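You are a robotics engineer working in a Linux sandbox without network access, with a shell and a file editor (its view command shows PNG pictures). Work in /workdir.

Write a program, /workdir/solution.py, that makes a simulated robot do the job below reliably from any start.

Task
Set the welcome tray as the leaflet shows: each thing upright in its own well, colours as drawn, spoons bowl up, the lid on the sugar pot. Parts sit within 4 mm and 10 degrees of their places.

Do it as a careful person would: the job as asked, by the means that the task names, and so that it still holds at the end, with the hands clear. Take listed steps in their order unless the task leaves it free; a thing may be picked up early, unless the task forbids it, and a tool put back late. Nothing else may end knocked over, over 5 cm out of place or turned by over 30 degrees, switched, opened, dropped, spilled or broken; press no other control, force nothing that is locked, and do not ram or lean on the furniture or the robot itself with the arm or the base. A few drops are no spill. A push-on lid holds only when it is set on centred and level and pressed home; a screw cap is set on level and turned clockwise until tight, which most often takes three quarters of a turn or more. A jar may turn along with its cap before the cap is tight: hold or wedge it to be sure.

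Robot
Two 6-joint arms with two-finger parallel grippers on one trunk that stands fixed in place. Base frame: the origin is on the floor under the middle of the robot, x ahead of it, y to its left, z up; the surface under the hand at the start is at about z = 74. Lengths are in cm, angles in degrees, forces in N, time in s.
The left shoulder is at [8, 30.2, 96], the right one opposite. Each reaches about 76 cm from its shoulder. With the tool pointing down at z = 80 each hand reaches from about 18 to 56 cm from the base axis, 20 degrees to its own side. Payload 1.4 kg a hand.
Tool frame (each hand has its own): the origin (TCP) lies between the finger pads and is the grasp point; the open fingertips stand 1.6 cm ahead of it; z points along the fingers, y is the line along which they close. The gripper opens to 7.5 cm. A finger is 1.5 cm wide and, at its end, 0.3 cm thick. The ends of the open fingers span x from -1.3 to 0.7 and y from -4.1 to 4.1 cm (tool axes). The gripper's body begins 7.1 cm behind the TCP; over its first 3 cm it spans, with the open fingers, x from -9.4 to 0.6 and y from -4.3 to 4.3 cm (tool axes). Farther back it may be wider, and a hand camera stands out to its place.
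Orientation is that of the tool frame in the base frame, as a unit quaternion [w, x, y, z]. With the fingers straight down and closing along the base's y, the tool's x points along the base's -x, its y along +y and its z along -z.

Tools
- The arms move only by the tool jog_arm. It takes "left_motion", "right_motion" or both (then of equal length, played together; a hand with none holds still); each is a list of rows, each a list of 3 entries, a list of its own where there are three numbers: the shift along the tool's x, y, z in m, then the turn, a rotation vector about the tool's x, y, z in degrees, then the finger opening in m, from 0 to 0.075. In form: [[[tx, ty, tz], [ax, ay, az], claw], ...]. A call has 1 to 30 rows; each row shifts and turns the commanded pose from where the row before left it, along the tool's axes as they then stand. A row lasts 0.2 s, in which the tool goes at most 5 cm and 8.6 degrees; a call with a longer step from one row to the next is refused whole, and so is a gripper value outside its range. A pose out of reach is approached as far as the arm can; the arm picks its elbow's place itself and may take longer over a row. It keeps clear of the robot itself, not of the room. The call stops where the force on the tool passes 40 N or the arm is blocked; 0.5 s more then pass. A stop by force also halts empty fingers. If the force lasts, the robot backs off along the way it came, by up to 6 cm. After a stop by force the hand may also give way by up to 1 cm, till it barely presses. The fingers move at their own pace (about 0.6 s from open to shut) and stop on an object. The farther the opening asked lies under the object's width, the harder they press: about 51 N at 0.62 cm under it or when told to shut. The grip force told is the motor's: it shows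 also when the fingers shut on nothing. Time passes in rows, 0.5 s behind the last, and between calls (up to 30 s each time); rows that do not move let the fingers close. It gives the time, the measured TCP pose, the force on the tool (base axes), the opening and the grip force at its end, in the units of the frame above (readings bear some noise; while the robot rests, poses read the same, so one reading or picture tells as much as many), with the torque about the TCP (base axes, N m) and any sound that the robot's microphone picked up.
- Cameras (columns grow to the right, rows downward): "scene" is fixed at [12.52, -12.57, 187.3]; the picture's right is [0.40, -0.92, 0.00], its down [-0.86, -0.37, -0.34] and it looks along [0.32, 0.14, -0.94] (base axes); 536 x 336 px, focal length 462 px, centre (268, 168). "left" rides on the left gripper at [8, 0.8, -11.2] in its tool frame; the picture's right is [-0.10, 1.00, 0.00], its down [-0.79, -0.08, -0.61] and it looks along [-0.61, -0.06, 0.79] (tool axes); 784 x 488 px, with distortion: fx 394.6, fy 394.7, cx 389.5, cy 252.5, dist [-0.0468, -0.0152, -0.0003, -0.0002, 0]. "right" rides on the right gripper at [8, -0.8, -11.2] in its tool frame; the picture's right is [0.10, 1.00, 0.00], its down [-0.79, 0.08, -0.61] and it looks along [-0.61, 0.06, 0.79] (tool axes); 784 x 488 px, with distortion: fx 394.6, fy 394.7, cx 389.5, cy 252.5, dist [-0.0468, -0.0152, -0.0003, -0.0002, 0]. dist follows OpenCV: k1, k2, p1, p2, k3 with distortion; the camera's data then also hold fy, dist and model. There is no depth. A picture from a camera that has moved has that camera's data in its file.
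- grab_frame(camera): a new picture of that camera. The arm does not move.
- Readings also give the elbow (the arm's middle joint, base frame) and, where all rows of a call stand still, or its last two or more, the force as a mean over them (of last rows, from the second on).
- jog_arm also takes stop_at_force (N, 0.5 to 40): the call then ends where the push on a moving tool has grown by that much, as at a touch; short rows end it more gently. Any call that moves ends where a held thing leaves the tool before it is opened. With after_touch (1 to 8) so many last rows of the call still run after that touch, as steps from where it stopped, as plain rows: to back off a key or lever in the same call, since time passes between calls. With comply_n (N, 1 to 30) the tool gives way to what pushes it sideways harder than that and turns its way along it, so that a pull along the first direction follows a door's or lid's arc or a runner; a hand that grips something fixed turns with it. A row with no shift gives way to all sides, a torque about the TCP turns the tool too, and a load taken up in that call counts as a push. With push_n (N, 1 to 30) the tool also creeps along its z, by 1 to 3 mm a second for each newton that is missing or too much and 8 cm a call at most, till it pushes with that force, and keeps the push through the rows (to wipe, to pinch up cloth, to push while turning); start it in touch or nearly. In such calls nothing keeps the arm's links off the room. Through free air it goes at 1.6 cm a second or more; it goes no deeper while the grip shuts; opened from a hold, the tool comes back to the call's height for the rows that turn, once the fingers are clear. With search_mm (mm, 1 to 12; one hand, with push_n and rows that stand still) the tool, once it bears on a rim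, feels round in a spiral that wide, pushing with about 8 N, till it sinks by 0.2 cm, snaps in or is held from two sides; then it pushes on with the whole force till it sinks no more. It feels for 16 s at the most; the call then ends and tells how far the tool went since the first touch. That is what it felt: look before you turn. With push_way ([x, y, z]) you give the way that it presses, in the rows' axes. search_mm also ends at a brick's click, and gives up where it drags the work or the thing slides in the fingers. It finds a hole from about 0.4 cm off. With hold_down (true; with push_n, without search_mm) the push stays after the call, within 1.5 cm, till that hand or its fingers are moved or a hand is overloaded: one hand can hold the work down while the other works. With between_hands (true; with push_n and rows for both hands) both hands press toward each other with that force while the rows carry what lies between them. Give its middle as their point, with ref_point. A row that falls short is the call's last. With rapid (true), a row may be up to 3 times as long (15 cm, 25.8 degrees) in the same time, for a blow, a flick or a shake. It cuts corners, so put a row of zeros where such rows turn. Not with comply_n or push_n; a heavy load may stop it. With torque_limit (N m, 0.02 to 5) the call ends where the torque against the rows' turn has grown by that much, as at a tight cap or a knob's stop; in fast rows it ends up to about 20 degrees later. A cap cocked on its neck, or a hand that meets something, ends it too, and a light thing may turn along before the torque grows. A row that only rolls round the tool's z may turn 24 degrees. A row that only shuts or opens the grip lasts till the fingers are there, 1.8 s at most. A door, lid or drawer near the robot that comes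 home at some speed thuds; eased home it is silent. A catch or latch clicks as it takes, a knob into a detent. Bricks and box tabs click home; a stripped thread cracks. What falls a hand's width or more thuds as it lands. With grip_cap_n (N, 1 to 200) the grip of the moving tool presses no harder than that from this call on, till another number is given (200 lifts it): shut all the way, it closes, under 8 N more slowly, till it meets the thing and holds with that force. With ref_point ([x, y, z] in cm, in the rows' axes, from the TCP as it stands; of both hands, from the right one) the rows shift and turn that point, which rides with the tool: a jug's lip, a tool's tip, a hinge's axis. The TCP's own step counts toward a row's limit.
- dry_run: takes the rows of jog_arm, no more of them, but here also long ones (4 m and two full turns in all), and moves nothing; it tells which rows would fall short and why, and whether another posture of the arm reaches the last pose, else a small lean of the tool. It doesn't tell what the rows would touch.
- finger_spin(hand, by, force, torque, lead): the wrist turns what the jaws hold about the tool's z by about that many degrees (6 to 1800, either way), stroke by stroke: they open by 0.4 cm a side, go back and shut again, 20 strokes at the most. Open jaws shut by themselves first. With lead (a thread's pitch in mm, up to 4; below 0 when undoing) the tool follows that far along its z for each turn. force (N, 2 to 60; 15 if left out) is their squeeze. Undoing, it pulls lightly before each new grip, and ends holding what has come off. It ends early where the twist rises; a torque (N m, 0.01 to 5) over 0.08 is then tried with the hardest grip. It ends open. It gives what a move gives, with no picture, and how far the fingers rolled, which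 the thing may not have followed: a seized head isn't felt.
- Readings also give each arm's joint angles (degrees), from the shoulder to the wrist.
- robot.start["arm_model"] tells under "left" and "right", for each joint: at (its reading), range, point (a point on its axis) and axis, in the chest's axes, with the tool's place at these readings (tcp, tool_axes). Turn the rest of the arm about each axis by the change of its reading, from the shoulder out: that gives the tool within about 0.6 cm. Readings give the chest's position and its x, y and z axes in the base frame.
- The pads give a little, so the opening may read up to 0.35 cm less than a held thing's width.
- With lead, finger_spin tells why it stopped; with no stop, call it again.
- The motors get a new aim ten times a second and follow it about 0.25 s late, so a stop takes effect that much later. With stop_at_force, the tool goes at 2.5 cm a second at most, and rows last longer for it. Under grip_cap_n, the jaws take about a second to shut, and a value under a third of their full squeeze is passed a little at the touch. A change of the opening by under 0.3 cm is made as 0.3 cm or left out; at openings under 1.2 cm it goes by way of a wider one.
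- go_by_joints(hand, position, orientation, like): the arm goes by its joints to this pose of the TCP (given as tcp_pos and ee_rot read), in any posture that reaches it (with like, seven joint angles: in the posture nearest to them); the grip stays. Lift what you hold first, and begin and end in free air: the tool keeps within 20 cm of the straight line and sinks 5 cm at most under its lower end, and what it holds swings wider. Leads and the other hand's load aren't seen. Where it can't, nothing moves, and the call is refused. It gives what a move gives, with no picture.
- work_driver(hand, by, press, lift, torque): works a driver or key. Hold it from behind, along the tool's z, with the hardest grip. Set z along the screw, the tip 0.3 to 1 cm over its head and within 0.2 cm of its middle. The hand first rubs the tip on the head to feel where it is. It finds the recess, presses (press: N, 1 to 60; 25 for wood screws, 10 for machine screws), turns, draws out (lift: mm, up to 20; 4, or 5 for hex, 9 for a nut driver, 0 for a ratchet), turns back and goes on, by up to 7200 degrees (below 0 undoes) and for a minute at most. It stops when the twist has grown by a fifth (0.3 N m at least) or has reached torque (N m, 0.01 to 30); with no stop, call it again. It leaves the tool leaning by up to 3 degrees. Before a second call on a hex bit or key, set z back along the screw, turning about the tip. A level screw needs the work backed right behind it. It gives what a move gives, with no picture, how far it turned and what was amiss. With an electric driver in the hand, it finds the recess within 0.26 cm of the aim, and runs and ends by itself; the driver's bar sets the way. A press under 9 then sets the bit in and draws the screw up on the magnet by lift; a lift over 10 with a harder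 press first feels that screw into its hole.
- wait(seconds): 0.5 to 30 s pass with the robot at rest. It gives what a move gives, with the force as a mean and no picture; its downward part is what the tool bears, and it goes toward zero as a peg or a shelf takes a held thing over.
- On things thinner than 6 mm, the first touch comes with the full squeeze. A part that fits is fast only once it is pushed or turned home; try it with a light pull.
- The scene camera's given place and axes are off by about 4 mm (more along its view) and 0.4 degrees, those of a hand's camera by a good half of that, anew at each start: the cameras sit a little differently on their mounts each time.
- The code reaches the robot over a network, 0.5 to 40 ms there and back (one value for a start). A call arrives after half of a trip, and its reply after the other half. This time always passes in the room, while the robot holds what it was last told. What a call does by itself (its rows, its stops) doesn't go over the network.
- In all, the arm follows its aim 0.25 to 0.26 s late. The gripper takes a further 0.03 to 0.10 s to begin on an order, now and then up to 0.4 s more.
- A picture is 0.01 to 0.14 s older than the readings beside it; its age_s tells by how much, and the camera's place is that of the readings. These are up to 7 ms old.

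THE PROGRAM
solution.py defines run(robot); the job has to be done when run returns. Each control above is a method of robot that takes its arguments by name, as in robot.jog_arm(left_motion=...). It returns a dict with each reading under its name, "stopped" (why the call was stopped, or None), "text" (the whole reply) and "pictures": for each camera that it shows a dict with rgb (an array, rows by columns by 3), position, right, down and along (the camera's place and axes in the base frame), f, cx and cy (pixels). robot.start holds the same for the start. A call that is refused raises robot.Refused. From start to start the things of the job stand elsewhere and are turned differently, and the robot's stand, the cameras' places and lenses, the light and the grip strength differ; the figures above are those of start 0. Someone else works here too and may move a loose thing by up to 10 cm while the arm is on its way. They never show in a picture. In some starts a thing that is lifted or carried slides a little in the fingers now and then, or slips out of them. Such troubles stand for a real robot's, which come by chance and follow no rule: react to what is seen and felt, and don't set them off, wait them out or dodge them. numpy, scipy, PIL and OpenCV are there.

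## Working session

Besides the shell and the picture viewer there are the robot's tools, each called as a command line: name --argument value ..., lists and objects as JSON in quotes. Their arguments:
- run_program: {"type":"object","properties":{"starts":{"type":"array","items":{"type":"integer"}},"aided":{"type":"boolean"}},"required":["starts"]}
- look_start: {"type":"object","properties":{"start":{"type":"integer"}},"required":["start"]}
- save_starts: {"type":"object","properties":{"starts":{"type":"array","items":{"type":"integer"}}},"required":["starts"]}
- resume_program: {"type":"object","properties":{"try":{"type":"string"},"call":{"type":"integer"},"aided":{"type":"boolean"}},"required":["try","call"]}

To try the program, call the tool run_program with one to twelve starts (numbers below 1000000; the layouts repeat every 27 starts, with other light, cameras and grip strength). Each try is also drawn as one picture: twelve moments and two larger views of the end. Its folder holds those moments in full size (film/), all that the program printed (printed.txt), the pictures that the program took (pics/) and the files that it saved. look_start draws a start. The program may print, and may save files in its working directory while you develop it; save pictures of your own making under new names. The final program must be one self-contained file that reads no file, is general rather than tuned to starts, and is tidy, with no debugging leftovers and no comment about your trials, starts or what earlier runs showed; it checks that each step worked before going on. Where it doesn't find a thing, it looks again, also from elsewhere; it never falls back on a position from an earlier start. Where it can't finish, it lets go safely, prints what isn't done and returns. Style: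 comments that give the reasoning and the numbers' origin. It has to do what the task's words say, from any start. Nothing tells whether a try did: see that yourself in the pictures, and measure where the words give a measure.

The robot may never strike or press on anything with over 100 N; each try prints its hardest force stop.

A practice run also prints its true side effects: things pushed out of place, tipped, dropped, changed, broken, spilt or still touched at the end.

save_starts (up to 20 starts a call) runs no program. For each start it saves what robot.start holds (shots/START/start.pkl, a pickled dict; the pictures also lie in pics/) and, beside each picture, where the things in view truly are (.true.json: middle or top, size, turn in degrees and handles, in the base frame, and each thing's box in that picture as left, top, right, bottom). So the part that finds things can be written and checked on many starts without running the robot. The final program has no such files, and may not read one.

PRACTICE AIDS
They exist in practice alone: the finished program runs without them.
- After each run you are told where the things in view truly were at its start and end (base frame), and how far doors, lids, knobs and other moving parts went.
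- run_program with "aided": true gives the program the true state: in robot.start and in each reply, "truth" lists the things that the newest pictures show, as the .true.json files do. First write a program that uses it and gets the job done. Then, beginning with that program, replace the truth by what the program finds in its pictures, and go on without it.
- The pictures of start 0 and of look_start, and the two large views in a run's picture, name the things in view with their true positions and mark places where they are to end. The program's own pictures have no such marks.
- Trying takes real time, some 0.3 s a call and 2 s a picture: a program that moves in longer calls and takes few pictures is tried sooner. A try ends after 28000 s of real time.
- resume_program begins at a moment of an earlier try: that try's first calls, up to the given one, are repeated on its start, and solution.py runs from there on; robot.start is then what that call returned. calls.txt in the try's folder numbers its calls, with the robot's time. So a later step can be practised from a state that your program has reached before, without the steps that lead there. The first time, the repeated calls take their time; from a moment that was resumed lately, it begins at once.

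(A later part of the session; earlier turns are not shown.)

View /tmp/a.png

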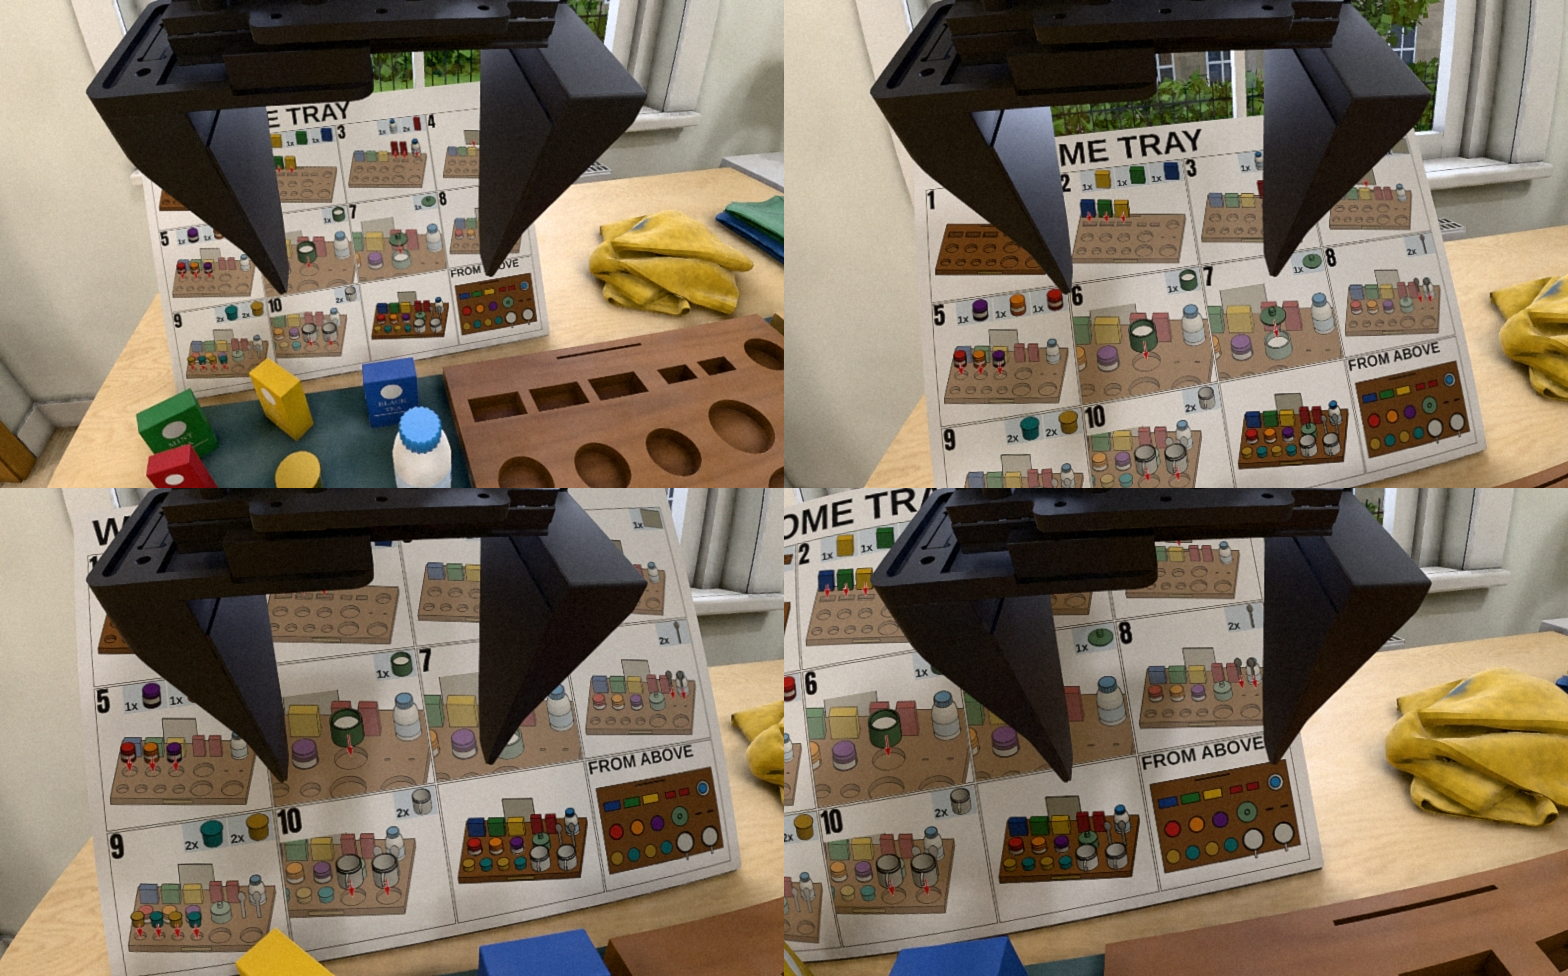

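View /tmp/b.png

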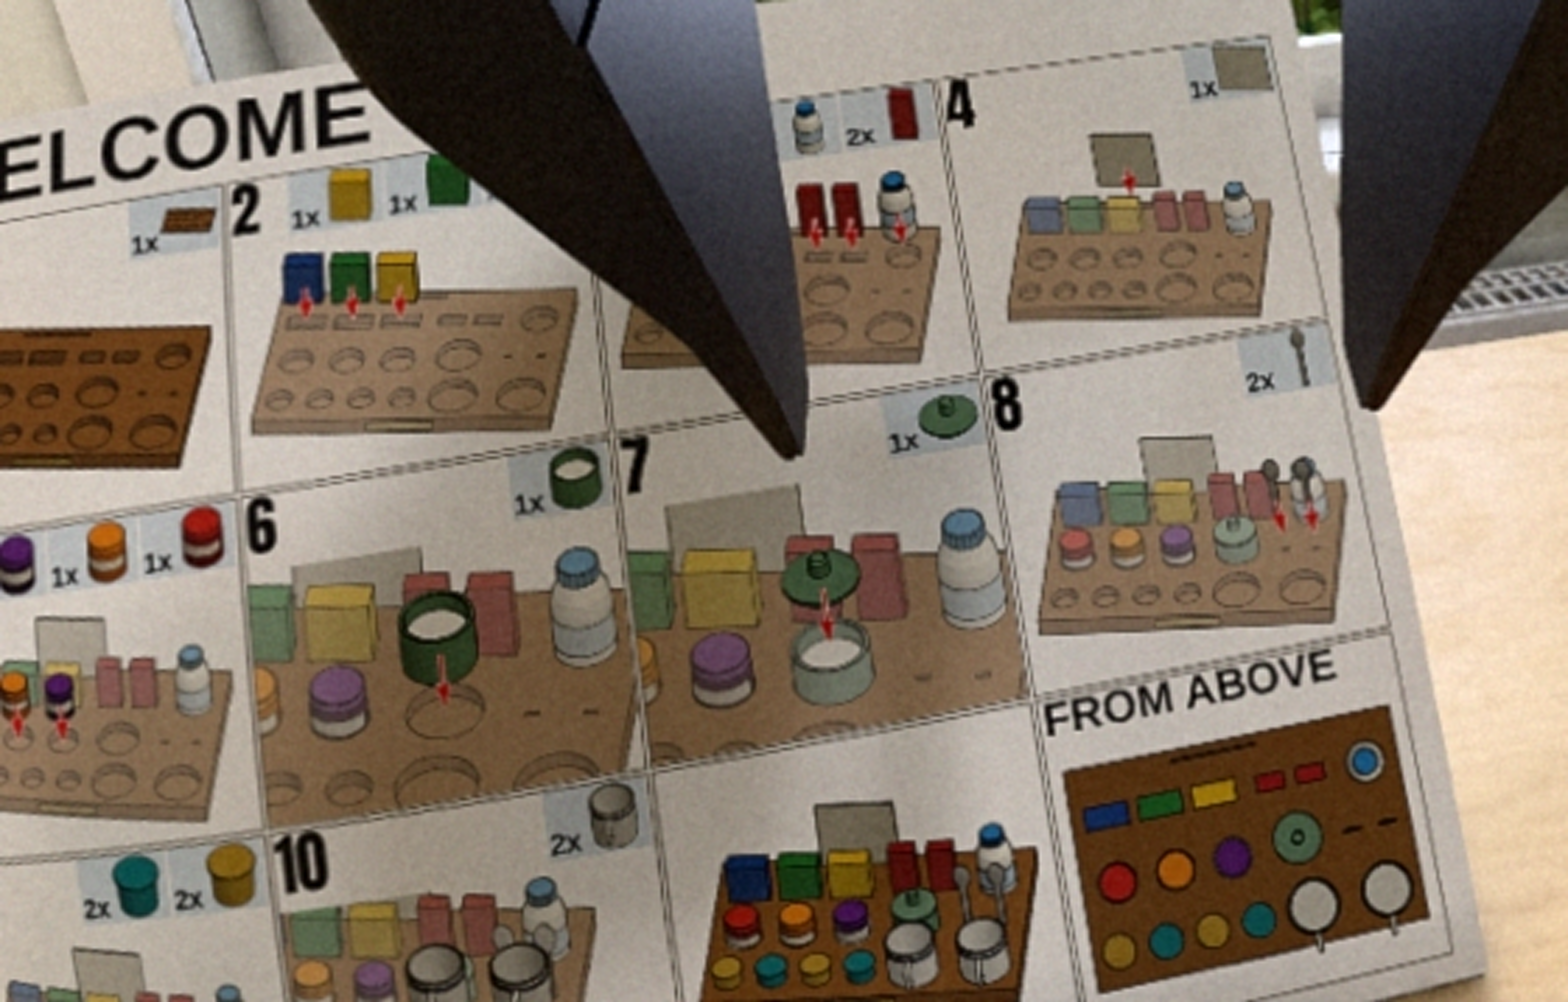

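```bash
cd /workdir; python3 - <<'E'
import pickle,numpy as np
L=pickle.load(open('runs/004_start0/log.pkl','rb'))
print(L[0].keys())
seen=set()
for r in L:
    if 'truth' in r:
        print(len(r['truth']),list(r['pictures']))
        for t in r['truth']:
            k=(t['name'],tuple(t['centre']))
            if k not in seen and not any(w in t['name'] for w in ['carton','capsule','jar','packet']): print('   ',t)
            seen.add(k)
import glob
for s in [0,1,2,30%27]:
    d=pickle.load(open(f'shots/{s}/start.pkl','rb'))
    print(d['chest position'],d['chest axes'],[ (p['f'],p['cx'],p['cy'],p.get('dist')) for p in d['pictures'].values()])
    for h in ['left','right']:
        from scipy.spatial.transform import Rotation as Rot
        q=d[h+'_ee_rot'];R=Rot.from_quat([q[1],q[2],q[3],q[0]]).as_matrix();p=d['pictures'][h]
        print(h,R.T@(p['position']-np.array(d[h+'_tcp_pos'])),(R.T@np.c_[p['right'],p['down'],p['along']]).T.round(3).tolist())
E
```

```text
dict_keys(['stopped', 'text', 't', 'left_tcp_pos', 'left_ee_rot', 'left_contact_force', 'left_moment', 'left_width', 'left_finger_force', 'left_joint angles', 'left_elbow', 'right_tcp_pos', 'right_ee_rot', 'right_contact_force', 'right_moment', 'right_width', 'right_finger_force', 'right_joint angles', 'right_elbow', "right joints allow a turn about the tool's z of", 'chest position', 'chest axes', 'truth', 'pictures'])
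16 []
    {'name': 'small milk bottle', 'centre': [49.1, 19.3, 79.8], 'size': [4.2, 4.2, 9.2], 'yaw': 12.0, 'tilt': 0, 'foot_top_z': [75.2, 84.4]}
    {'name': 'blue rimmed cup', 'centre': [28.7, -0.2, 78.1], 'size': [7.8, 5.7, 5.8], 'yaw': -80.0, 'tilt': 0, 'foot_top_z': [75.2, 81.0]}
    {'name': 'coffee spoon', 'centre': [57.4, -25.2, 80.9], 'size': [2.2, 0.5, 10.7], 'yaw': -90.0, 'tilt': 1, 'foot_top_z': [75.6, 86.3]}
    {'name': 'blue rimmed cup', 'centre': [43.5, -42.6, 78.1], 'size': [7.8, 5.7, 5.8], 'yaw': -129.0, 'tilt': 0, 'foot_top_z': [75.2, 81.0]}
16 []
16 ['left']
16 []
16 ['left']
16 []
16 ['left']
16 []
16 ['left']
16 []
16 ['left']
16 []
16 ['left']
16 []
16 ['left']
16 []
16 ['right']
16 ['scene']
    {'name': 'coffee spoon', 'centre': [57.4, -30.0, 80.9], 'size': [2.2, 0.5, 10.7], 'yaw': -90.0, 'tilt': 1, 'foot_top_z': [75.6, 86.3]}
    {'name': 'green sugar pot', 'centre': [30.3, -20.8, 77.2], 'size': [5.2, 5.2, 4.0], 'yaw': 69.0, 'tilt': 0, 'foot_top_z': [75.2, 79.2]}
    {'name': 'sugar pot lid', 'centre': [31.5, -28.5, 76.5], 'size': [5.2, 5.2, 2.7], 'yaw': 177.0, 'tilt': 0, 'foot_top_z': [75.2, 77.9]}
[0.0, -0.03, 96.0] [[1.0, 0.0004, 0.0], [-0.0004, 1.0, 0.0], [0.0, 0.0, 1.0]] [(461.6, 268.0, 168.0, None), (394.6, 389.5, 252.5, array([-0.0468, -0.0152, -0.0003, -0.0002,  0.    ])), (394.6, 389.5, 252.5, array([-0.0468, -0.0152, -0.0003, -0.0002,  0.    ]))]
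left [  7.98094207   0.78621449 -11.26865699] [[-0.097, 0.995, -0.0], [-0.787, -0.077, -0.613], [-0.61, -0.059, 0.791]]
right [  7.96562782  -0.74862647 -11.19056888] [[0.098, 0.995, 0.0], [-0.786, 0.077, -0.613], [-0.61, 0.06, 0.79]]
[0.01, -0.02, 96.01] [[1.0, 0.0, 0.0], [0.0, 1.0, 0.0], [0.0, 0.0, 1.0]] [(379.1, 268.0, 168.0, None), (394.6, 389.5, 252.5, array([-0.0468, -0.0152, -0.0003, -0.0002,  0.    ])), (394.6, 389.5, 252.5, array([-0.0468, -0.0152, -0.0003, -0.0002,  0.    ]))]
left [  7.99974751   0.77474448 -11.26699653] [[-0.1, 0.995, -0.001], [-0.786, -0.08, -0.613], [-0.61, -0.06, 0.79]]
right [  7.99243976  -0.74731927 -11.2097556 ] [[0.096, 0.995, 0.001], [-0.787, 0.076, -0.612], [-0.61, 0.058, 0.79]]
[-0.01, 0.01, 96.0] [[1.0, 0.0004, 0.0], [-0.0004, 1.0, 0.0], [0.0, 0.0, 1.0]] [(461.6, 268.0, 168.0, None), (394.6, 389.5, 252.5, array([-0.0468, -0.0152, -0.0003, -0.0002,  0.    ])), (394.6, 389.5, 252.5, array([-0.0468, -0.0152, -0.0003, -0.0002,  0.    ]))]
left [  7.97895126   0.73353196 -11.32227308] [[-0.098, 0.995, 0.0], [-0.788, -0.078, -0.611], [-0.608, -0.06, 0.791]]
right [  7.96083615  -0.77108635 -11.19724134] [[0.097, 0.995, 0.0], [-0.787, 0.077, -0.612], [-0.609, 0.059, 0.791]]
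[-0.01, 0.0, 95.99] [[1.0, 0.0004, 0.0], [-0.0004, 1.0, 0.0], [0.0, 0.0, 1.0]] [(422.1, 268.0, 168.0, None), (394.6, 389.5, 252.5, array([-0.0468, -0.0152, -0.0003, -0.0002,  0.    ])), (394.6, 389.5, 252.5, array([-0.0468, -0.0152, -0.0003, -0.0002,  0.    ]))]
left [  7.97044829   0.87570911 -11.31533418] [[-0.098, 0.995, 0.001], [-0.787, -0.077, -0.612], [-0.609, -0.06, 0.791]]
right [  7.97216529  -0.78355007 -11.18619372] [[0.099, 0.995, -0.001], [-0.786, 0.078, -0.613], [-0.61, 0.061, 0.79]]
```

View /workdir/runs/004_start0/film.png

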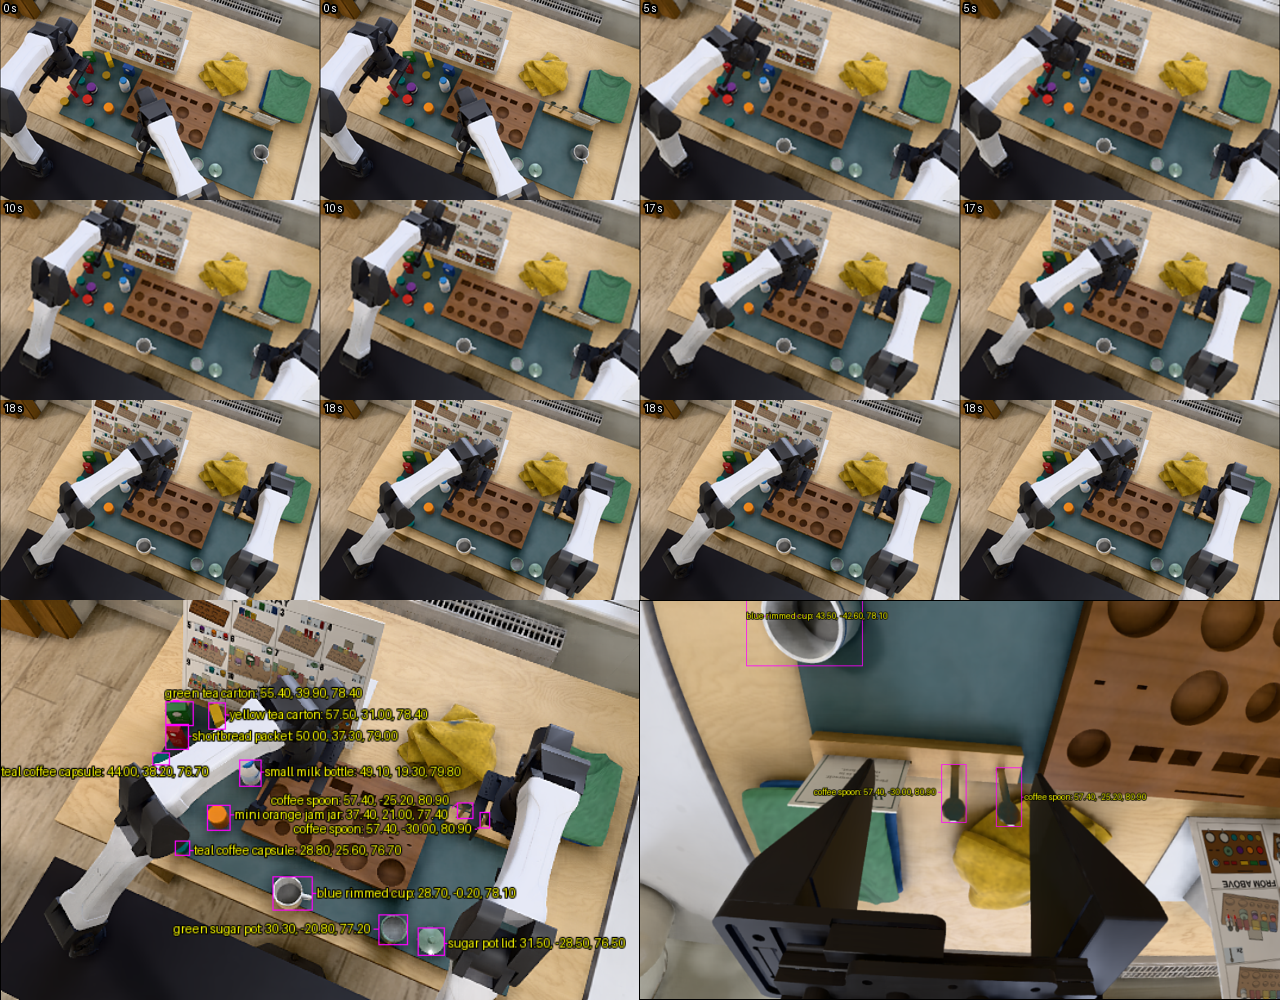

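```bash
mkdir -p /workdir/dev; cd /workdir/dev; cat > kin0.py <<'E'
import pickle,numpy as np
from scipy.spatial.transform import Rotation as Rot
np.set_printoptions(precision=3,suppress=True,linewidth=160)
for s in [0,1,5]:
  d=pickle.load(open(f'../shots/{s}/start.pkl','rb'))
  for h in ['left','right']:
    m=d['arm_model'][h]; idx=[0,1,3,4,5,6]
    P=np.array(m['point'])[idx];A=np.array(m['axis'])[idx];q=np.array(m['at'])[idx]
    tcp=np.array(m['tcp']);R=np.array(m['tool_axes']).T
    tgt=np.array([0,0,90,0,90,0.])
    for i in range(5,-1,-1):
        Q=Rot.from_rotvec(A[i]/np.linalg.norm(A[i])*np.radians(tgt[i]-q[i])).as_matrix()
        P[i+1:]=(P[i+1:]-P[i])@Q.T+P[i];A[i+1:]=A[i+1:]@Q.T;tcp=Q@(tcp-P[i])+P[i];R=Q@R
    print(s,h,m['range'] if s==0 else '');print(np.c_[P,A]);print(tcp,R.T.ravel())
E
python3 kin0.py
```

```text
0 left [[-148.0, 173.0], [-88.0, 118.0], [0.0, 0.0], [2.0, 175.0], [-88.0, 88.0], [2.0, 178.0], [-118.0, 118.0]]
[[ 6.    30.    -4.09   0.     0.    -1.   ]
 [ 8.002 29.995  0.     0.     1.     0.   ]
 [ 7.997 29.997 26.396  0.     1.     0.   ]
 [32.495 29.999 32.402  0.     1.    -0.   ]
 [39.898 29.997 36.358  0.     0.     1.   ]
 [43.427 29.998 32.401 -1.     0.     0.   ]]
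[56.532 29.998 28.007] [-0. -0. -1.  0.  1. -0.  1. -0. -0.]
0 right [[-148.0, 173.0], [-88.0, 118.0], [0.0, 0.0], [2.0, 175.0], [-88.0, 88.0], [2.0, 178.0], [-118.0, 118.0]]
[[  6.    -30.     -4.09    0.      0.      1.   ]
 [  8.001 -29.995   0.      0.      1.      0.   ]
 [  7.997 -29.996  26.395   0.      1.     -0.   ]
 [ 32.499 -30.002  32.396   0.      1.     -0.   ]
 [ 39.897 -29.999  36.344   0.     -0.     -1.   ]
 [ 43.429 -30.004  32.397   1.      0.      0.   ]]
[ 56.527 -30.001  27.997] [ 0.  0. -1. -0.  1.  0.  1.  0.  0.]
1 left 
[[ 6.    30.    -4.09   0.     0.    -1.   ]
 [ 8.004 29.995  0.     0.     1.     0.   ]
 [ 7.999 30.001 26.402  0.     1.     0.   ]
 [32.494 29.996 32.401  0.     1.     0.   ]
 [39.898 30.    36.354  0.    -0.     1.   ]
 [43.424 29.996 32.401 -1.     0.     0.   ]]
[56.53  30.002 28.006] [-0. -0. -1.  0.  1. -0.  1. -0. -0.]
1 right 
[[  6.    -30.     -4.09    0.      0.      1.   ]
 [  8.001 -29.995  -0.      0.      1.      0.   ]
 [  8.002 -29.999  26.405   0.      1.      0.   ]
 [ 32.505 -29.994  32.396   0.      1.      0.   ]
 [ 39.901 -30.003  36.346  -0.      0.     -1.   ]
 [ 43.436 -30.003  32.392   1.     -0.     -0.   ]]
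[ 56.531 -30.008  27.996] [-0. -0. -1.  0.  1. -0.  1. -0. -0.]
5 left 
[[ 6.    30.    -4.09   0.     0.    -1.   ]
 [ 8.    30.002 -0.     0.     1.     0.   ]
 [ 8.002 29.999 26.397  0.     1.    -0.   ]
 [32.501 30.001 32.4    0.     1.    -0.   ]
 [39.905 30.001 36.35   0.     0.     1.   ]
 [43.431 30.    32.4   -1.     0.     0.   ]]
[56.529 29.997 27.991] [-0. -0. -1.  0.  1. -0.  1. -0. -0.]
5 right 
[[  6.    -30.     -4.09    0.      0.      1.   ]
 [  7.995 -29.996   0.      0.      1.      0.   ]
 [  7.996 -29.999  26.403   0.      1.     -0.   ]
 [ 32.496 -29.996  32.404   0.      1.      0.   ]
 [ 39.904 -30.003  36.351  -0.     -0.     -1.   ]
 [ 43.426 -30.004  32.406   1.     -0.     -0.   ]]
[ 56.527 -30.003  28.005] [-0. -0. -1.  0.  1. -0.  1. -0. -0.]
```

```bash
cd /workdir/dev; cat > xk.py <<'E'
import numpy as np, pickle, time
from scipy.spatial.transform import Rotation as Rot
np.set_printoptions(precision=2,suppress=True,linewidth=170)
def Rq(q): return Rot.from_quat([q[1],q[2],q[3],q[0]]).as_matrix()
def rot(ax,d): return Rot.from_rotvec(np.radians(d)*np.array(ax,float)).as_matrix()
X,Y,Z=np.eye(3)
DOWN=np.diag([-1.,1,-1])
SIDE={'left':1,'right':-1}
LO=np.array([-148,-88,2,-88,2,-118.]);HI=np.array([173,118,175,88,178,118.])
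def T(R,p):
    M=np.eye(4);M[:3,:3]=R;M[:3,3]=p;return M
def fk(h,q,links=False):
    s=SIDE[h]
    P=np.array([[6,30*s,96],[8,30*s,96],[8,30*s,122.4],[32.5,30*s,128.4],[39.9,30*s,128.4],[43.43,30*s,128.4]])
    A=np.array([[0,0,-s],[0,1,0],[0,1,0],[0,1,0],[0,0,s],[-s,0,0.]])
    M=np.eye(4);d=np.array(q)-[0,0,90,0,90,0];L=[]
    for i in range(6):
        L.append((M[:3,:3]@P[i]+M[:3,3],M[:3,:3]@A[i]))
        R=rot(A[i],d[i]);M=M@T(R,P[i]-R@P[i])
    M=M@T(np.array([[0,0,1],[0,1,0],[-1,0,0.]]),[56.53,30*s,124.0])
    return (M,L) if links else M
def ik(h,M):
    s=SIDE[h];R=M[:3,:3];W=M[:3,3]-16.63*R[:,2]-4.4*R[:,0]-[6,30*s,96]
    az=np.arctan2(W[1],W[0]);e=np.array([np.cos(az),np.sin(az),0]);n=np.array([-np.sin(az),np.cos(az),0])
    z=R[:,2];pitch=np.arctan2(-z[2],z@e);side=np.arcsin(z@n)
    r=W@e-2-7.4*np.cos(pitch);hh=W[2]+7.4*np.sin(pitch)
    a,b=26.4,np.hypot(24.5,6);D=np.hypot(r,hh);c=(D*D-a*a-b*b)/(2*a*b)
    if abs(c)>1: return None
    bend=np.arccos(c);q2=np.arctan2(r,hh)-np.arctan2(b*np.sin(bend),a+b*np.cos(bend))
    q3=bend+np.arctan2(6,24.5)
    q4=pitch-q2-(q3-np.pi/2)
    up=np.sin(pitch)*e+np.cos(pitch)*Z
    x0=-up;y0=np.cross(z,x0)
    roll=np.arctan2(R[:,0]@y0,R[:,0]@x0)
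    return np.degrees([-s*az,q2,q3,q4,np.pi/2+s*side,-s*roll])
def margin(h,M):
    q=ik(h,M)
    if q is None: return -99
    return min((q-LO).min(),(HI-q).min(),q[2]-25)
def joints(r,h): return np.array(r[h+'_joint angles'])[[0,1,3,4,5,6]]
def pose(r,h): return T(Rq(r[h+'_ee_rot']),r[h+'_tcp_pos'])
def tool(h,p,pitch=0,roll=0,az=None):
    if az is None: az=np.degrees(np.arctan2(p[1]-30*SIDE[h],p[0]-6))
    return T(rot(Z,az)@rot(Y,-pitch)@DOWN@rot(Z,roll),p)
class Ex:
    def __init__(s,robot):
        s.r=robot;s.last=robot.start;s.cmd={h:pose(robot.start,h) for h in SIDE};s.w={h:.075 for h in SIDE};s.log=[]
    def rows(s,h,Ms,w):
        rows=[];A=s.cmd[h]
        for B in Ms:
            D=np.linalg.inv(A)@B;rows.append([list(D[:3,3]/100),list(Rot.from_matrix(D[:3,:3]).as_rotvec(degrees=True)),w]);A=B
        return rows
    def play(s,h,Ms,w=None,**kw):
        if w is not None: s.w[h]=w
        for i in range(0,len(Ms),30):
            r=s.r.jog_arm(**{h+'_motion':s.rows(h,Ms[i:i+30],s.w[h])},**kw);s.cmd[h]=Ms[i:i+30][-1];s.last=r
            if r['stopped'] or 'out of reach' in r['text']: print('!!',r['stopped'],[l for l in r['text'].split('\n') if 'reach' in l]);s.cmd[h]=pose(r,h);break
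        s.log.append(('move',h,s.cmd[h],r));return r
    def line(s,h,M,w=None,step=3.,**kw):
        A=s.cmd[h];rv=Rot.from_matrix(A[:3,:3].T@M[:3,:3]).as_rotvec()
        n=int(max(1,np.ceil(np.linalg.norm(M[:3,3]-A[:3,3])/step),np.ceil(np.degrees(np.linalg.norm(rv))/8)))
        return s.play(h,[T(A[:3,:3]@Rot.from_rotvec(rv*i/n).as_matrix(),A[:3,3]+(M[:3,3]-A[:3,3])*i/n) for i in range(1,n+1)],w,**kw)
    def jmove(s,h,M,w=None):
        if margin(h,M)<1: print('unreachable',M[:3,3],ik(h,M));return None
        q0=ik(h,s.cmd[h]);q1=ik(h,M)
        for n in range(1,200):
            Ms=[fk(h,q0+(q1-q0)*i/n) for i in range(n+1)]
            if all(np.linalg.norm(a[:3,3]-b[:3,3])<3.5 and Rot.from_matrix(a[:3,:3].T@b[:3,:3]).magnitude()<np.radians(8) for a,b in zip(Ms,Ms[1:])): break
        return s.play(h,Ms[1:],w)
    def grab(s,c):
        r=s.r.grab_frame(camera=c);s.log.append(('pic',c,s.last,r));return r
    def err(s,h):
        M=pose(s.last,h);return np.r_[M[:3,3]-s.cmd[h][:3,3],Rot.from_matrix(M[:3,:3]@s.cmd[h][:3,:3].T).as_rotvec(degrees=True)]
    def save(s): pickle.dump((s.r.start,s.log),open('log.pkl','wb'))
if __name__=='__main__':
    for r in pickle.load(open('../runs/004_start0/log.pkl','rb')):
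        if 't' in r:
            for h in SIDE:
                q=joints(r,h);print(h,fk(h,q)[:3,3]-r[h+'_tcp_pos'],ik(h,pose(r,h))-q,end=' ')
            print()
    for z in [77,80,84,88,92,96]:
        print(z,[(p,max([r for r in range(15,80) if margin('left',tool('left',[6+r,30,z],p))>2]+[0])) for p in [-10,0,10,20,30,40,50,70,90]])
E
python3 xk.py
```

```text
left [ 0.   -0.02  0.03] [-0.03  0.03  0.02 -0.02 -0.01 -0.08] right [-0.02  0.01 -0.03] [-0.02 -0.06 -0.01 -0.04 -0.01  0.01] 
left [-0.01  0.   -0.04] [-0.01 -0.06 -0.   -0.03 -0.02  0.07] right [-0.03 -0.01  0.02] [ 0.01  0.07 -0.03 -0.01 -0.04 -0.07] 
left [-0.01 -0.03 -0.08] [-0.04 -0.01 -0.15  0.1  -0.06 -0.05] right [-0.02  0.02  0.01] [-0.06  0.08 -0.06  0.02 -0.04  0.07] 
left [ 0.03 -0.    0.05] [-0.   -0.08  0.22 -0.06 -0.05 -0.  ] right [ 0.   -0.04  0.05] [ 0.04  0.08  0.04  0.02 -0.04  0.07] 
left [-0.01 -0.03 -0.03] [-0.02  0.04 -0.14  0.11  0.02 -0.05] right [ 0.   -0.01  0.05] [0.04 0.1  0.01 0.02 0.06 0.07] 
left [0.04 0.03 0.09] [ 0.03 -0.09  0.36 -0.19 -0.05 -0.03] right [ 0.   -0.01  0.05] [0.04 0.1  0.01 0.02 0.06 0.07] 
left [ 0.01  0.03 -0.01] [ 0.01 -0.39  0.79 -0.47 -0.09 -0.1 ] right [ 0.   -0.01  0.05] [0.04 0.1  0.01 0.02 0.06 0.07] 
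left [-0.   -0.02  0.04] [ 0.    0.14 -0.14  0.12  0.05 -0.08] right [ 0.   -0.    0.04] [ 0.01  0.01  0.07 -0.06  0.02  0.03] 
left [-0.02  0.01  0.03] [-0.    0.12 -0.14  0.05  0.01  0.02] right [-0.01 -0.02  0.04] [ 0.05  0.06 -0.   -0.03  0.04 -0.07] 
77 [(-10, 44), (0, 48), (10, 52), (20, 57), (30, 61), (40, 65), (50, 68), (70, 73), (90, 75)]
80 [(-10, 44), (0, 48), (10, 52), (20, 56), (30, 61), (40, 65), (50, 68), (70, 74), (90, 75)]
84 [(-10, 42), (0, 47), (10, 51), (20, 55), (30, 60), (40, 64), (50, 68), (70, 74), (90, 76)]
88 [(-10, 40), (0, 46), (10, 50), (20, 54), (30, 59), (40, 63), (50, 67), (70, 74), (90, 77)]
92 [(-10, 37), (0, 43), (10, 48), (20, 53), (30, 57), (40, 62), (50, 66), (70, 73), (90, 77)]
96 [(-10, 31), (0, 39), (10, 46), (20, 51), (30, 56), (40, 60), (50, 65), (70, 72), (90, 77)]
```

```bash
cd /workdir; cat > solution.py <<'E'
import sys; sys.path.insert(0,'/workdir/dev')
from xk import *
def run(robot):
    e=Ex(robot)
    e.jmove('right',tool('right',[28,-52,98]))
    def P(tag,h): print(tag,e.err(h),e.last[h+'_contact_force'],round(e.last['t'],1))
    for h,o in (('left','right'),('right','left')):
        s=SIDE[h]
        if h=='right': e.jmove('left',tool('left',[28,52,98]))
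        for p,pi,ro,az in [([42,-5,97],10,0,0),([42,-5,97],10,0,None),([44,-5+s*8,90],5,0,0),([44,-5-s*8,90],30,0,None),([50,-5+s*8,88],10,0,0),([50,-5-s*6,88],35,0,None),([38,-5+s*8,88],0,60,None),([38,-5+s*8,88],0,-60,None),([42,-5+s*5,88],0,105,None),([42,-5+s*5,88],0,-105,None),([36,-5+s*12,84],-10,0,None),([44,-5+s*10,84],20,0,None)]:
            if e.jmove(h,tool(h,p,pi,ro,az)) is None: continue
            P(str(p),h);e.grab(h)
        if h=='left':
            M=e.cmd[h].copy()
            for k in range(3): e.line(h,M);P('still',h)
            for ax in range(3):
                for d in [.1,.1,.1,-.1,-.1,-.1]:
                    M=M.copy();M[ax,3]+=d;e.line(h,M);P(f'{ax} {d}',h)
            for w in [.05,.025,0]:
                e.line(h,M,w);e.line(h,M);print(e.last['left_width']);e.grab(h)
            e.line(h,M,.075)
        e.jmove(h,tool(h,[38,s*15,97]))
    e.jmove('right',tool('right',[28,-52,98]));e.grab('scene')
    e.save()
E
```

```text
(no output)
```

run_program --starts '[2,11]' --aided true

```text
start 2: the program ran to its end; ended at 95 s after 79 calls; force stops 0; side effects: none; picture: runs/005_start2/film.png
truly, at the start (base frame, cm): blue tea carton middle [51.5, 15.9, 78.4], turned -90.0 degrees; green tea carton middle [50.7, 32.1, 78.4], turned 54.0 degrees; yellow tea carton middle [48.6, 23.1, 78.4], turned 133.0 degrees; shortbread packet middle [40.7, 34.9, 79.0], turned -103.0 degrees; shortbread packet middle [35.6, 23.8, 79.0], turned -163.0 degrees; small milk bottle middle [43.5, 17.0, 79.8], turned -90.0 degrees; mini red jam jar middle [27.5, 10.6, 77.4], turned -175.0 degrees; mini orange jam jar middle [24.5, 0.6, 77.4], turned -79.0 degrees; mini purple jam jar middle [30.2, 16.7, 77.4], turned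 85.0 degrees; gold coffee capsule middle [26.3, 34.0, 76.7], turned 32.0 degrees; teal coffee capsule middle [37.4, 18.1, 76.7], turned 138.0 degrees; gold coffee capsule middle [24.4, 23.7, 76.7], turned -148.0 degrees; teal coffee capsule middle [26.1, -11.0, 76.7], turned -30.0 degrees; blue rimmed cup middle [26.3, -22.5, 78.1], turned -68.0 degrees; coffee spoon middle [52.4, -30.2, 80.9], turned -90.0 degrees; blue rimmed cup middle [29.4, -38.8, 78.1], turned -151.0 degrees
truly, at the end (base frame, cm): blue tea carton middle [51.5, 15.9, 78.4], turned -90.0 degrees; green tea carton middle [50.7, 32.1, 78.4], turned 54.0 degrees; shortbread packet middle [40.7, 34.9, 79.0], turned -103.0 degrees; small milk bottle middle [43.5, 17.0, 79.8], turned -90.0 degrees; mini red jam jar middle [27.5, 10.6, 77.4], turned -175.0 degrees; mini orange jam jar middle [24.5, 0.6, 77.4], turned -79.0 degrees; mini purple jam jar middle [30.2, 16.7, 77.4], turned 85.0 degrees; gold coffee capsule middle [24.4, 23.7, 76.7], turned -148.0 degrees; coffee spoon middle [52.4, -30.2, 80.9], turned -90.0 degrees; blue rimmed cup middle [29.4, -38.8, 78.1], turned -151.0 degrees; coffee spoon middle [52.4, -35.0, 80.9], turned -90.0 degrees; green sugar pot middle [44.3, -30.4, 77.2], turned 87.0 degrees; sugar pot lid middle [46.9, -41.1, 76.5], turned -61.0 degrees; welcome card middle [52.2, -44.2, 80.8], turned -90.0 degrees
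.12  0.23  0.28 -0.52] [-0.6, 1.8, -0.3] 24.7
[36, 7, 84] [ 0.17  0.07  0.05 -0.26 -0.11  0.25] [4.7, -2.9, 0.2] 27.9
[44, 5, 84] [-0.18  0.03 -0.33  0.15  0.6   0.04] [0.5, -1.7, -1.2] 29.2
still [-0.18  0.04 -0.36  0.27  0.56 -0.05] [1.3, -2.3, -0.4] 30.0
still [-0.18  0.04 -0.36  0.27  0.56 -0.05] [0.4, -0.8, -0.8] 30.7
still [-0.18  0.04 -0.36  0.27  0.56 -0.05] [1.3, -0.7, -0.1] 31.4
0 0.1 [-0.28  0.04 -0.37  0.27  0.56 -0.05] [-0.4, -0.6, -0.8] 32.2
0 0.1 [-0.23  0.05 -0.27  0.19  0.35  0.07] [-5.0, 2.5, -2.0] 32.9
0 0.1 [-0.12 -0.04 -0.07 -0.09  0.2   0.04] [-6.8, 3.9, 0.3] 33.6
0 -0.1 [ 0.04 -0.09 -0.01 -0.17 -0.01  0.16] [-0.4, 0.3, -0.4] 34.4
0 -0.1 [ 0.11 -0.12  0.   -0.16 -0.04  0.02] [1.0, 0.1, -0.3] 35.1
0 -0.1 [-0.03  0.05 -0.3   0.19  0.35  0.07] [-5.4, 1.5, -0.1] 35.8
1 0.1 [-0.04 -0.08 -0.27  0.08  0.38  0.05] [1.5, -0.2, -0.7] 36.5
1 0.1 [-0.02 -0.11 -0.3   0.19  0.35  0.07] [1.5, -0.6, -0.2] 37.3
1 0.1 [-0.12 -0.05 -0.34  0.22  0.46  0.06] [6.0, -4.6, -1.6] 38.0
1 -0.1 [-0.22 -0.02 -0.39  0.27  0.56 -0.05] [-3.2, 1.8, -0.6] 38.7
1 -0.1 [-0.19  0.11 -0.36  0.27  0.56 -0.05] [0.1, 0.5, -0.2] 39.5
1 -0.1 [-0.14  0.08 -0.26  0.1   0.38 -0.06] [-1.5, 1.1, -0.3] 40.2
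2 0.1 [-0.13  0.11 -0.34  0.08  0.38  0.05] [-1.2, 1.3, -0.5] 40.9
2 0.1 [-0.14  0.06 -0.33  0.1   0.38 -0.06] [-1.0, 0.2, -1.3] 41.6
2 0.1 [-0.12  0.09 -0.46  0.1   0.38 -0.06] [-0.8, 0.3, 0.1] 42.4
2 -0.1 [-0.07  0.16 -0.4   0.22  0.46  0.06] [-0.8, -0.4, 0.2] 43.1
2 -0.1 [-0.09  0.12 -0.28  0.22  0.46  0.06] [-0.8, -0.3, -0.1] 43.8
2 -0.1 [-0.1   0.06 -0.18  0.07  0.27 -0.05] [2.2, -0.2, -0.6] 44.5
5.0
2.5
0.0
[42, -5, 97] [0.01 0.13 0.19 0.46 0.36 0.04] [-5.3, -4.9, -3.0] 59.8
[42, -5, 97] [-0.01 -0.2  -0.06 -0.41  0.27 -0.47] [-1.8, -1.1, -0.3] 61.3
[44, -13, 90] [-0.1   0.01 -0.23 -0.02  0.53  0.46] [-4.9, -1.0, -2.1] 62.9
[44, 3, 90] [ 0.02 -0.   -0.31 -0.57  0.26 -0.39] [0.5, -0.3, -1.2] 64.6
[50, -13, 88] [-0.16 -0.07  0.19  0.23 -0.21  0.02] [-10.5, -2.7, -1.6] 66.5
[50, 1, 88] [-0.16 -0.11 -0.39 -0.29  0.13 -0.32] [7.8, 5.7, -0.5] 68.4
[38, -13, 88] [-0.06  0.18 -0.2  -0.22  0.06  0.33] [-5.0, -2.2, -1.7] 70.9
[38, -13, 88] [-0.13 -0.12 -0.01 -0.16  0.   -0.41] [0.5, 0.2, 0.0] 74.7
[42, -10, 88] [-0.21  0.03  0.1   0.09 -0.07  0.17] [3.8, 1.7, 1.2] 79.5
[42, -10, 88] [-0.06 -0.12  0.01  0.02 -0.26 -0.57] [5.2, 2.4, 0.2] 85.6
[36, -17, 84] [ 0.1   0.15  0.18  0.24 -0.69  0.19] [4.2, 2.6, 0.7] 89.0
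[44, -15, 84] [-0.2   0.04 -0.13 -0.13  0.28  0.1 ] [2.1, 0.6, 1.0] 90.3

start 11: the program ran to its end; ended at 97 s after 79 calls; force stops 0; side effects: none; picture: runs/005_start11/film.png
truly, at the start (base frame, cm): blue tea carton middle [58.4, 5.9, 78.4], turned 159.0 degrees; green tea carton middle [53.7, 23.4, 78.4], turned -70.0 degrees; yellow tea carton middle [56.5, 13.7, 78.4], turned -90.0 degrees; shortbread packet middle [48.5, 21.0, 79.0], turned -90.0 degrees; shortbread packet middle [47.2, 11.1, 79.0], turned -106.0 degrees; small milk bottle middle [46.7, 5.6, 79.8], turned -20.0 degrees; mini red jam jar middle [30.2, -15.0, 77.4], turned 145.0 degrees; mini orange jam jar middle [29.7, 12.0, 77.4], turned 21.0 degrees; mini purple jam jar middle [38.9, 13.0, 77.4], turned 77.0 degrees; gold coffee capsule middle [39.4, 6.6, 76.7], turned 94.0 degrees; teal coffee capsule middle [28.4, -5.3, 76.7], turned 52.0 degrees; gold coffee capsule middle [39.0, 21.5, 76.7], turned -91.0 degrees; teal coffee capsule middle [30.9, 5.4, 76.7], turned 163.0 degrees; blue rimmed cup middle [26.9, -42.7, 78.1], turned 19.0 degrees; coffee spoon middle [57.4, -40.2, 80.9], turned -90.0 degrees; blue rimmed cup middle [31.5, -59.8, 78.1], turned -81.0 degrees
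truly, at the end (base frame, cm): blue tea carton middle [58.4, 5.9, 78.4], turned 159.0 degrees; green tea carton middle [53.7, 23.4, 78.4], turned -70.0 degrees; yellow tea carton middle [56.5, 13.7, 78.4], turned -90.0 degrees; shortbread packet middle [48.5, 21.0, 79.0], turned -90.0 degrees; shortbread packet middle [47.2, 11.1, 79.0], turned -106.0 degrees; small milk bottle middle [46.2, 5.6, 79.8], turned -9.0 degrees; mini red jam jar middle [30.2, -15.0, 77.4], turned 145.0 degrees; mini orange jam jar middle [29.7, 12.0, 77.4], turned 21.0 degrees; mini purple jam jar middle [38.9, 13.0, 77.4], turned 77.0 degrees; gold coffee capsule middle [39.4, 6.6, 76.7], turned 94.0 degrees; teal coffee capsule middle [28.4, -5.3, 76.7], turned 52.0 degrees; gold coffee capsule middle [39.0, 21.5, 76.7], turned -91.0 degrees; teal coffee capsule middle [30.9, 5.4, 76.7], turned 163.0 degrees; blue rimmed cup middle [26.9, -42.7, 78.1], turned 19.0 degrees; coffee spoon middle [57.4, -40.2, 80.9], turned -90.0 degrees; blue rimmed cup middle [31.5, -59.8, 78.1], turned -81.0 degrees
3  0.13  0.22 -0.36] [-7.5, 4.2, -2.1] 26.1
[36, 7, 84] [ 0.21 -0.11  0.17 -0.58 -0.37  0.3 ] [4.6, -2.3, 0.5] 29.3
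[44, 5, 84] [-0.02  0.01 -0.24  0.21  0.21 -0.28] [-0.9, 1.1, -0.7] 30.7
still [-0.02  0.05 -0.24  0.2   0.23 -0.14] [1.6, -0.4, -0.1] 31.4
still [-0.02  0.05 -0.23  0.2   0.23 -0.14] [1.3, -1.0, -0.6] 32.1
still [-0.02  0.05 -0.23  0.2   0.23 -0.14] [1.5, -0.9, 0.0] 32.9
0 0.1 [-0.09  0.06 -0.24  0.2   0.23 -0.14] [-0.5, -0.3, 0.4] 33.6
0 0.1 [-0.2   0.04 -0.22  0.16  0.1  -0.17] [-0.8, -0.1, -0.8] 34.3
0 0.1 [-0.13 -0.14 -0.03  0.22 -0.15 -0.24] [-5.4, 4.8, -0.3] 35.1
0 -0.1 [ 0.04 -0.04  0.02  0.06 -0.22 -0.15] [0.0, -0.4, 0.3] 35.8
0 -0.1 [ 0.01 -0.15 -0.03  0.11 -0.12 -0.26] [1.2, 0.0, 1.4] 36.5
0 -0.1 [ 0.13 -0.04 -0.05  0.2  -0.15 -0.14] [2.5, -1.4, 1.2] 37.2
1 0.1 [-0.13  0.03 -0.27  0.46  0.27 -0.22] [2.0, -1.2, -0.9] 38.0
1 0.1 [-0.09 -0.02 -0.28  0.44  0.27 -0.11] [1.4, -0.7, -0.3] 38.7
1 0.1 [-0.18 -0.02 -0.25  0.44  0.27 -0.11] [2.4, -1.9, -0.2] 39.4
1 -0.1 [-0.2   0.05 -0.27  0.44  0.27 -0.11] [0.5, -0.3, -0.6] 40.2
1 -0.1 [-0.16  0.04 -0.22  0.35  0.28 -0.27] [-0.2, 1.2, -0.7] 40.9
1 -0.1 [-0.18  0.09 -0.22  0.35  0.28 -0.27] [-0.1, -0.3, 0.3] 41.6
2 0.1 [-0.19  0.05 -0.25  0.32  0.17 -0.26] [-0.4, 1.3, -0.9] 42.4
2 0.1 [-0.07  0.02 -0.22  0.27  0.07 -0.15] [-0.3, 0.0, -0.6] 43.1
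2 0.1 [-0.06  0.06 -0.32  0.27  0.07 -0.15] [-0.2, 0.1, -0.3] 43.8
2 -0.1 [-0.08  0.02 -0.23  0.27  0.07 -0.15] [-0.4, 0.7, -0.5] 44.5
2 -0.1 [-0.06  0.05 -0.12  0.27  0.07 -0.15] [0.0, 0.1, -0.7] 45.3
2 -0.1 [-0.07  0.04 -0.05  0.27  0.07 -0.15] [1.4, -2.1, 1.4] 46.0
5.0
2.5
0.0
[42, -5, 97] [-0.14  0.22  0.2   0.31  0.02  0.37] [-8.5, -5.9, -4.1] 61.2
[42, -5, 97] [ 0.02 -0.07 -0.06 -0.1   0.   -0.35] [1.6, 1.2, 1.2] 62.8
[44, -13, 90] [-0.12  0.04 -0.3   0.1   0.64  0.35] [7.3, 3.1, 0.6] 64.3
[44, 3, 90] [ 0.   -0.27 -0.27 -0.37  0.57 -0.18] [-0.6, -1.1, -1.2] 66.1
[50, -13, 88] [-0.19  0.1   0.25  0.31 -0.21  0.37] [-10.8, -4.3, -2.7] 67.8
[50, 1, 88] [ 0.18 -0.4  -0.32 -0.27  0.17 -0.46] [3.7, 3.3, 0.8] 69.8
[38, -13, 88] [ 0.03  0.15 -0.15 -0.08  0.14  0.33] [0.4, 0.9, -0.4] 72.4
[38, -13, 88] [-0.12 -0.2  -0.13 -0.32  0.17 -0.49] [-3.6, -1.6, -1.1] 76.2
[42, -10, 88] [-0.17  0.04  0.14  0.04 -0.32  0.07] [2.3, 1.7, 0.2] 81.0
[42, -10, 88] [-0.16 -0.05  0.   -0.11  0.04 -0.36] [-0.2, -0.7, -1.2] 87.0
[36, -17, 84] [-0.11  0.15  0.06  0.04 -0.26  0.21] [5.9, 2.8, -0.3] 90.6
[44, -15, 84] [-0.25  0.28 -0.19 -0.17  0.39  0.21] [6.6, 1.5, -0.1] 92.0
```

```bash
cd /workdir/dev; cat > vz.py <<'E'
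import cv2,numpy as np,pickle
def mont(ims,cols,path='/tmp/a.png',scale=1,labels=None):
    ims=[np.ascontiguousarray(i) for i in ims]
    H=max(i.shape[0] for i in ims);W=max(i.shape[1] for i in ims)
    out=[]
    for k,i in enumerate(ims):
        c=np.zeros((H,W,3),np.uint8);c[:i.shape[0],:i.shape[1]]=i if i.ndim==3 else i[...,None]
        c=cv2.resize(c,None,fx=scale,fy=scale,interpolation=cv2.INTER_AREA if scale<1 else cv2.INTER_CUBIC)
        cv2.putText(c,str(labels[k] if labels else k),(3,14),0,0.5,(255,0,255),1);out.append(c)
    while len(out)%cols: out.append(out[0]*0)
    cv2.imwrite(path,np.vstack([np.hstack(out[i:i+cols]) for i in range(0,len(out),cols)])[:,:,::-1])
def pics(run):
    st,log=pickle.load(open(f'/workdir/runs/{run}/log.pkl','rb'))
    return [(l[1],l[2],l[3]['pictures'][l[1]],l[3].get('truth')) for l in log if l[0]=='pic']
E
python3 -c "
from vz import *
P=pics('005_start2');print(len(P))
mont([p[2]['rgb'] for p in P[:16]],4,scale=0.5)"
```

```text
25
```

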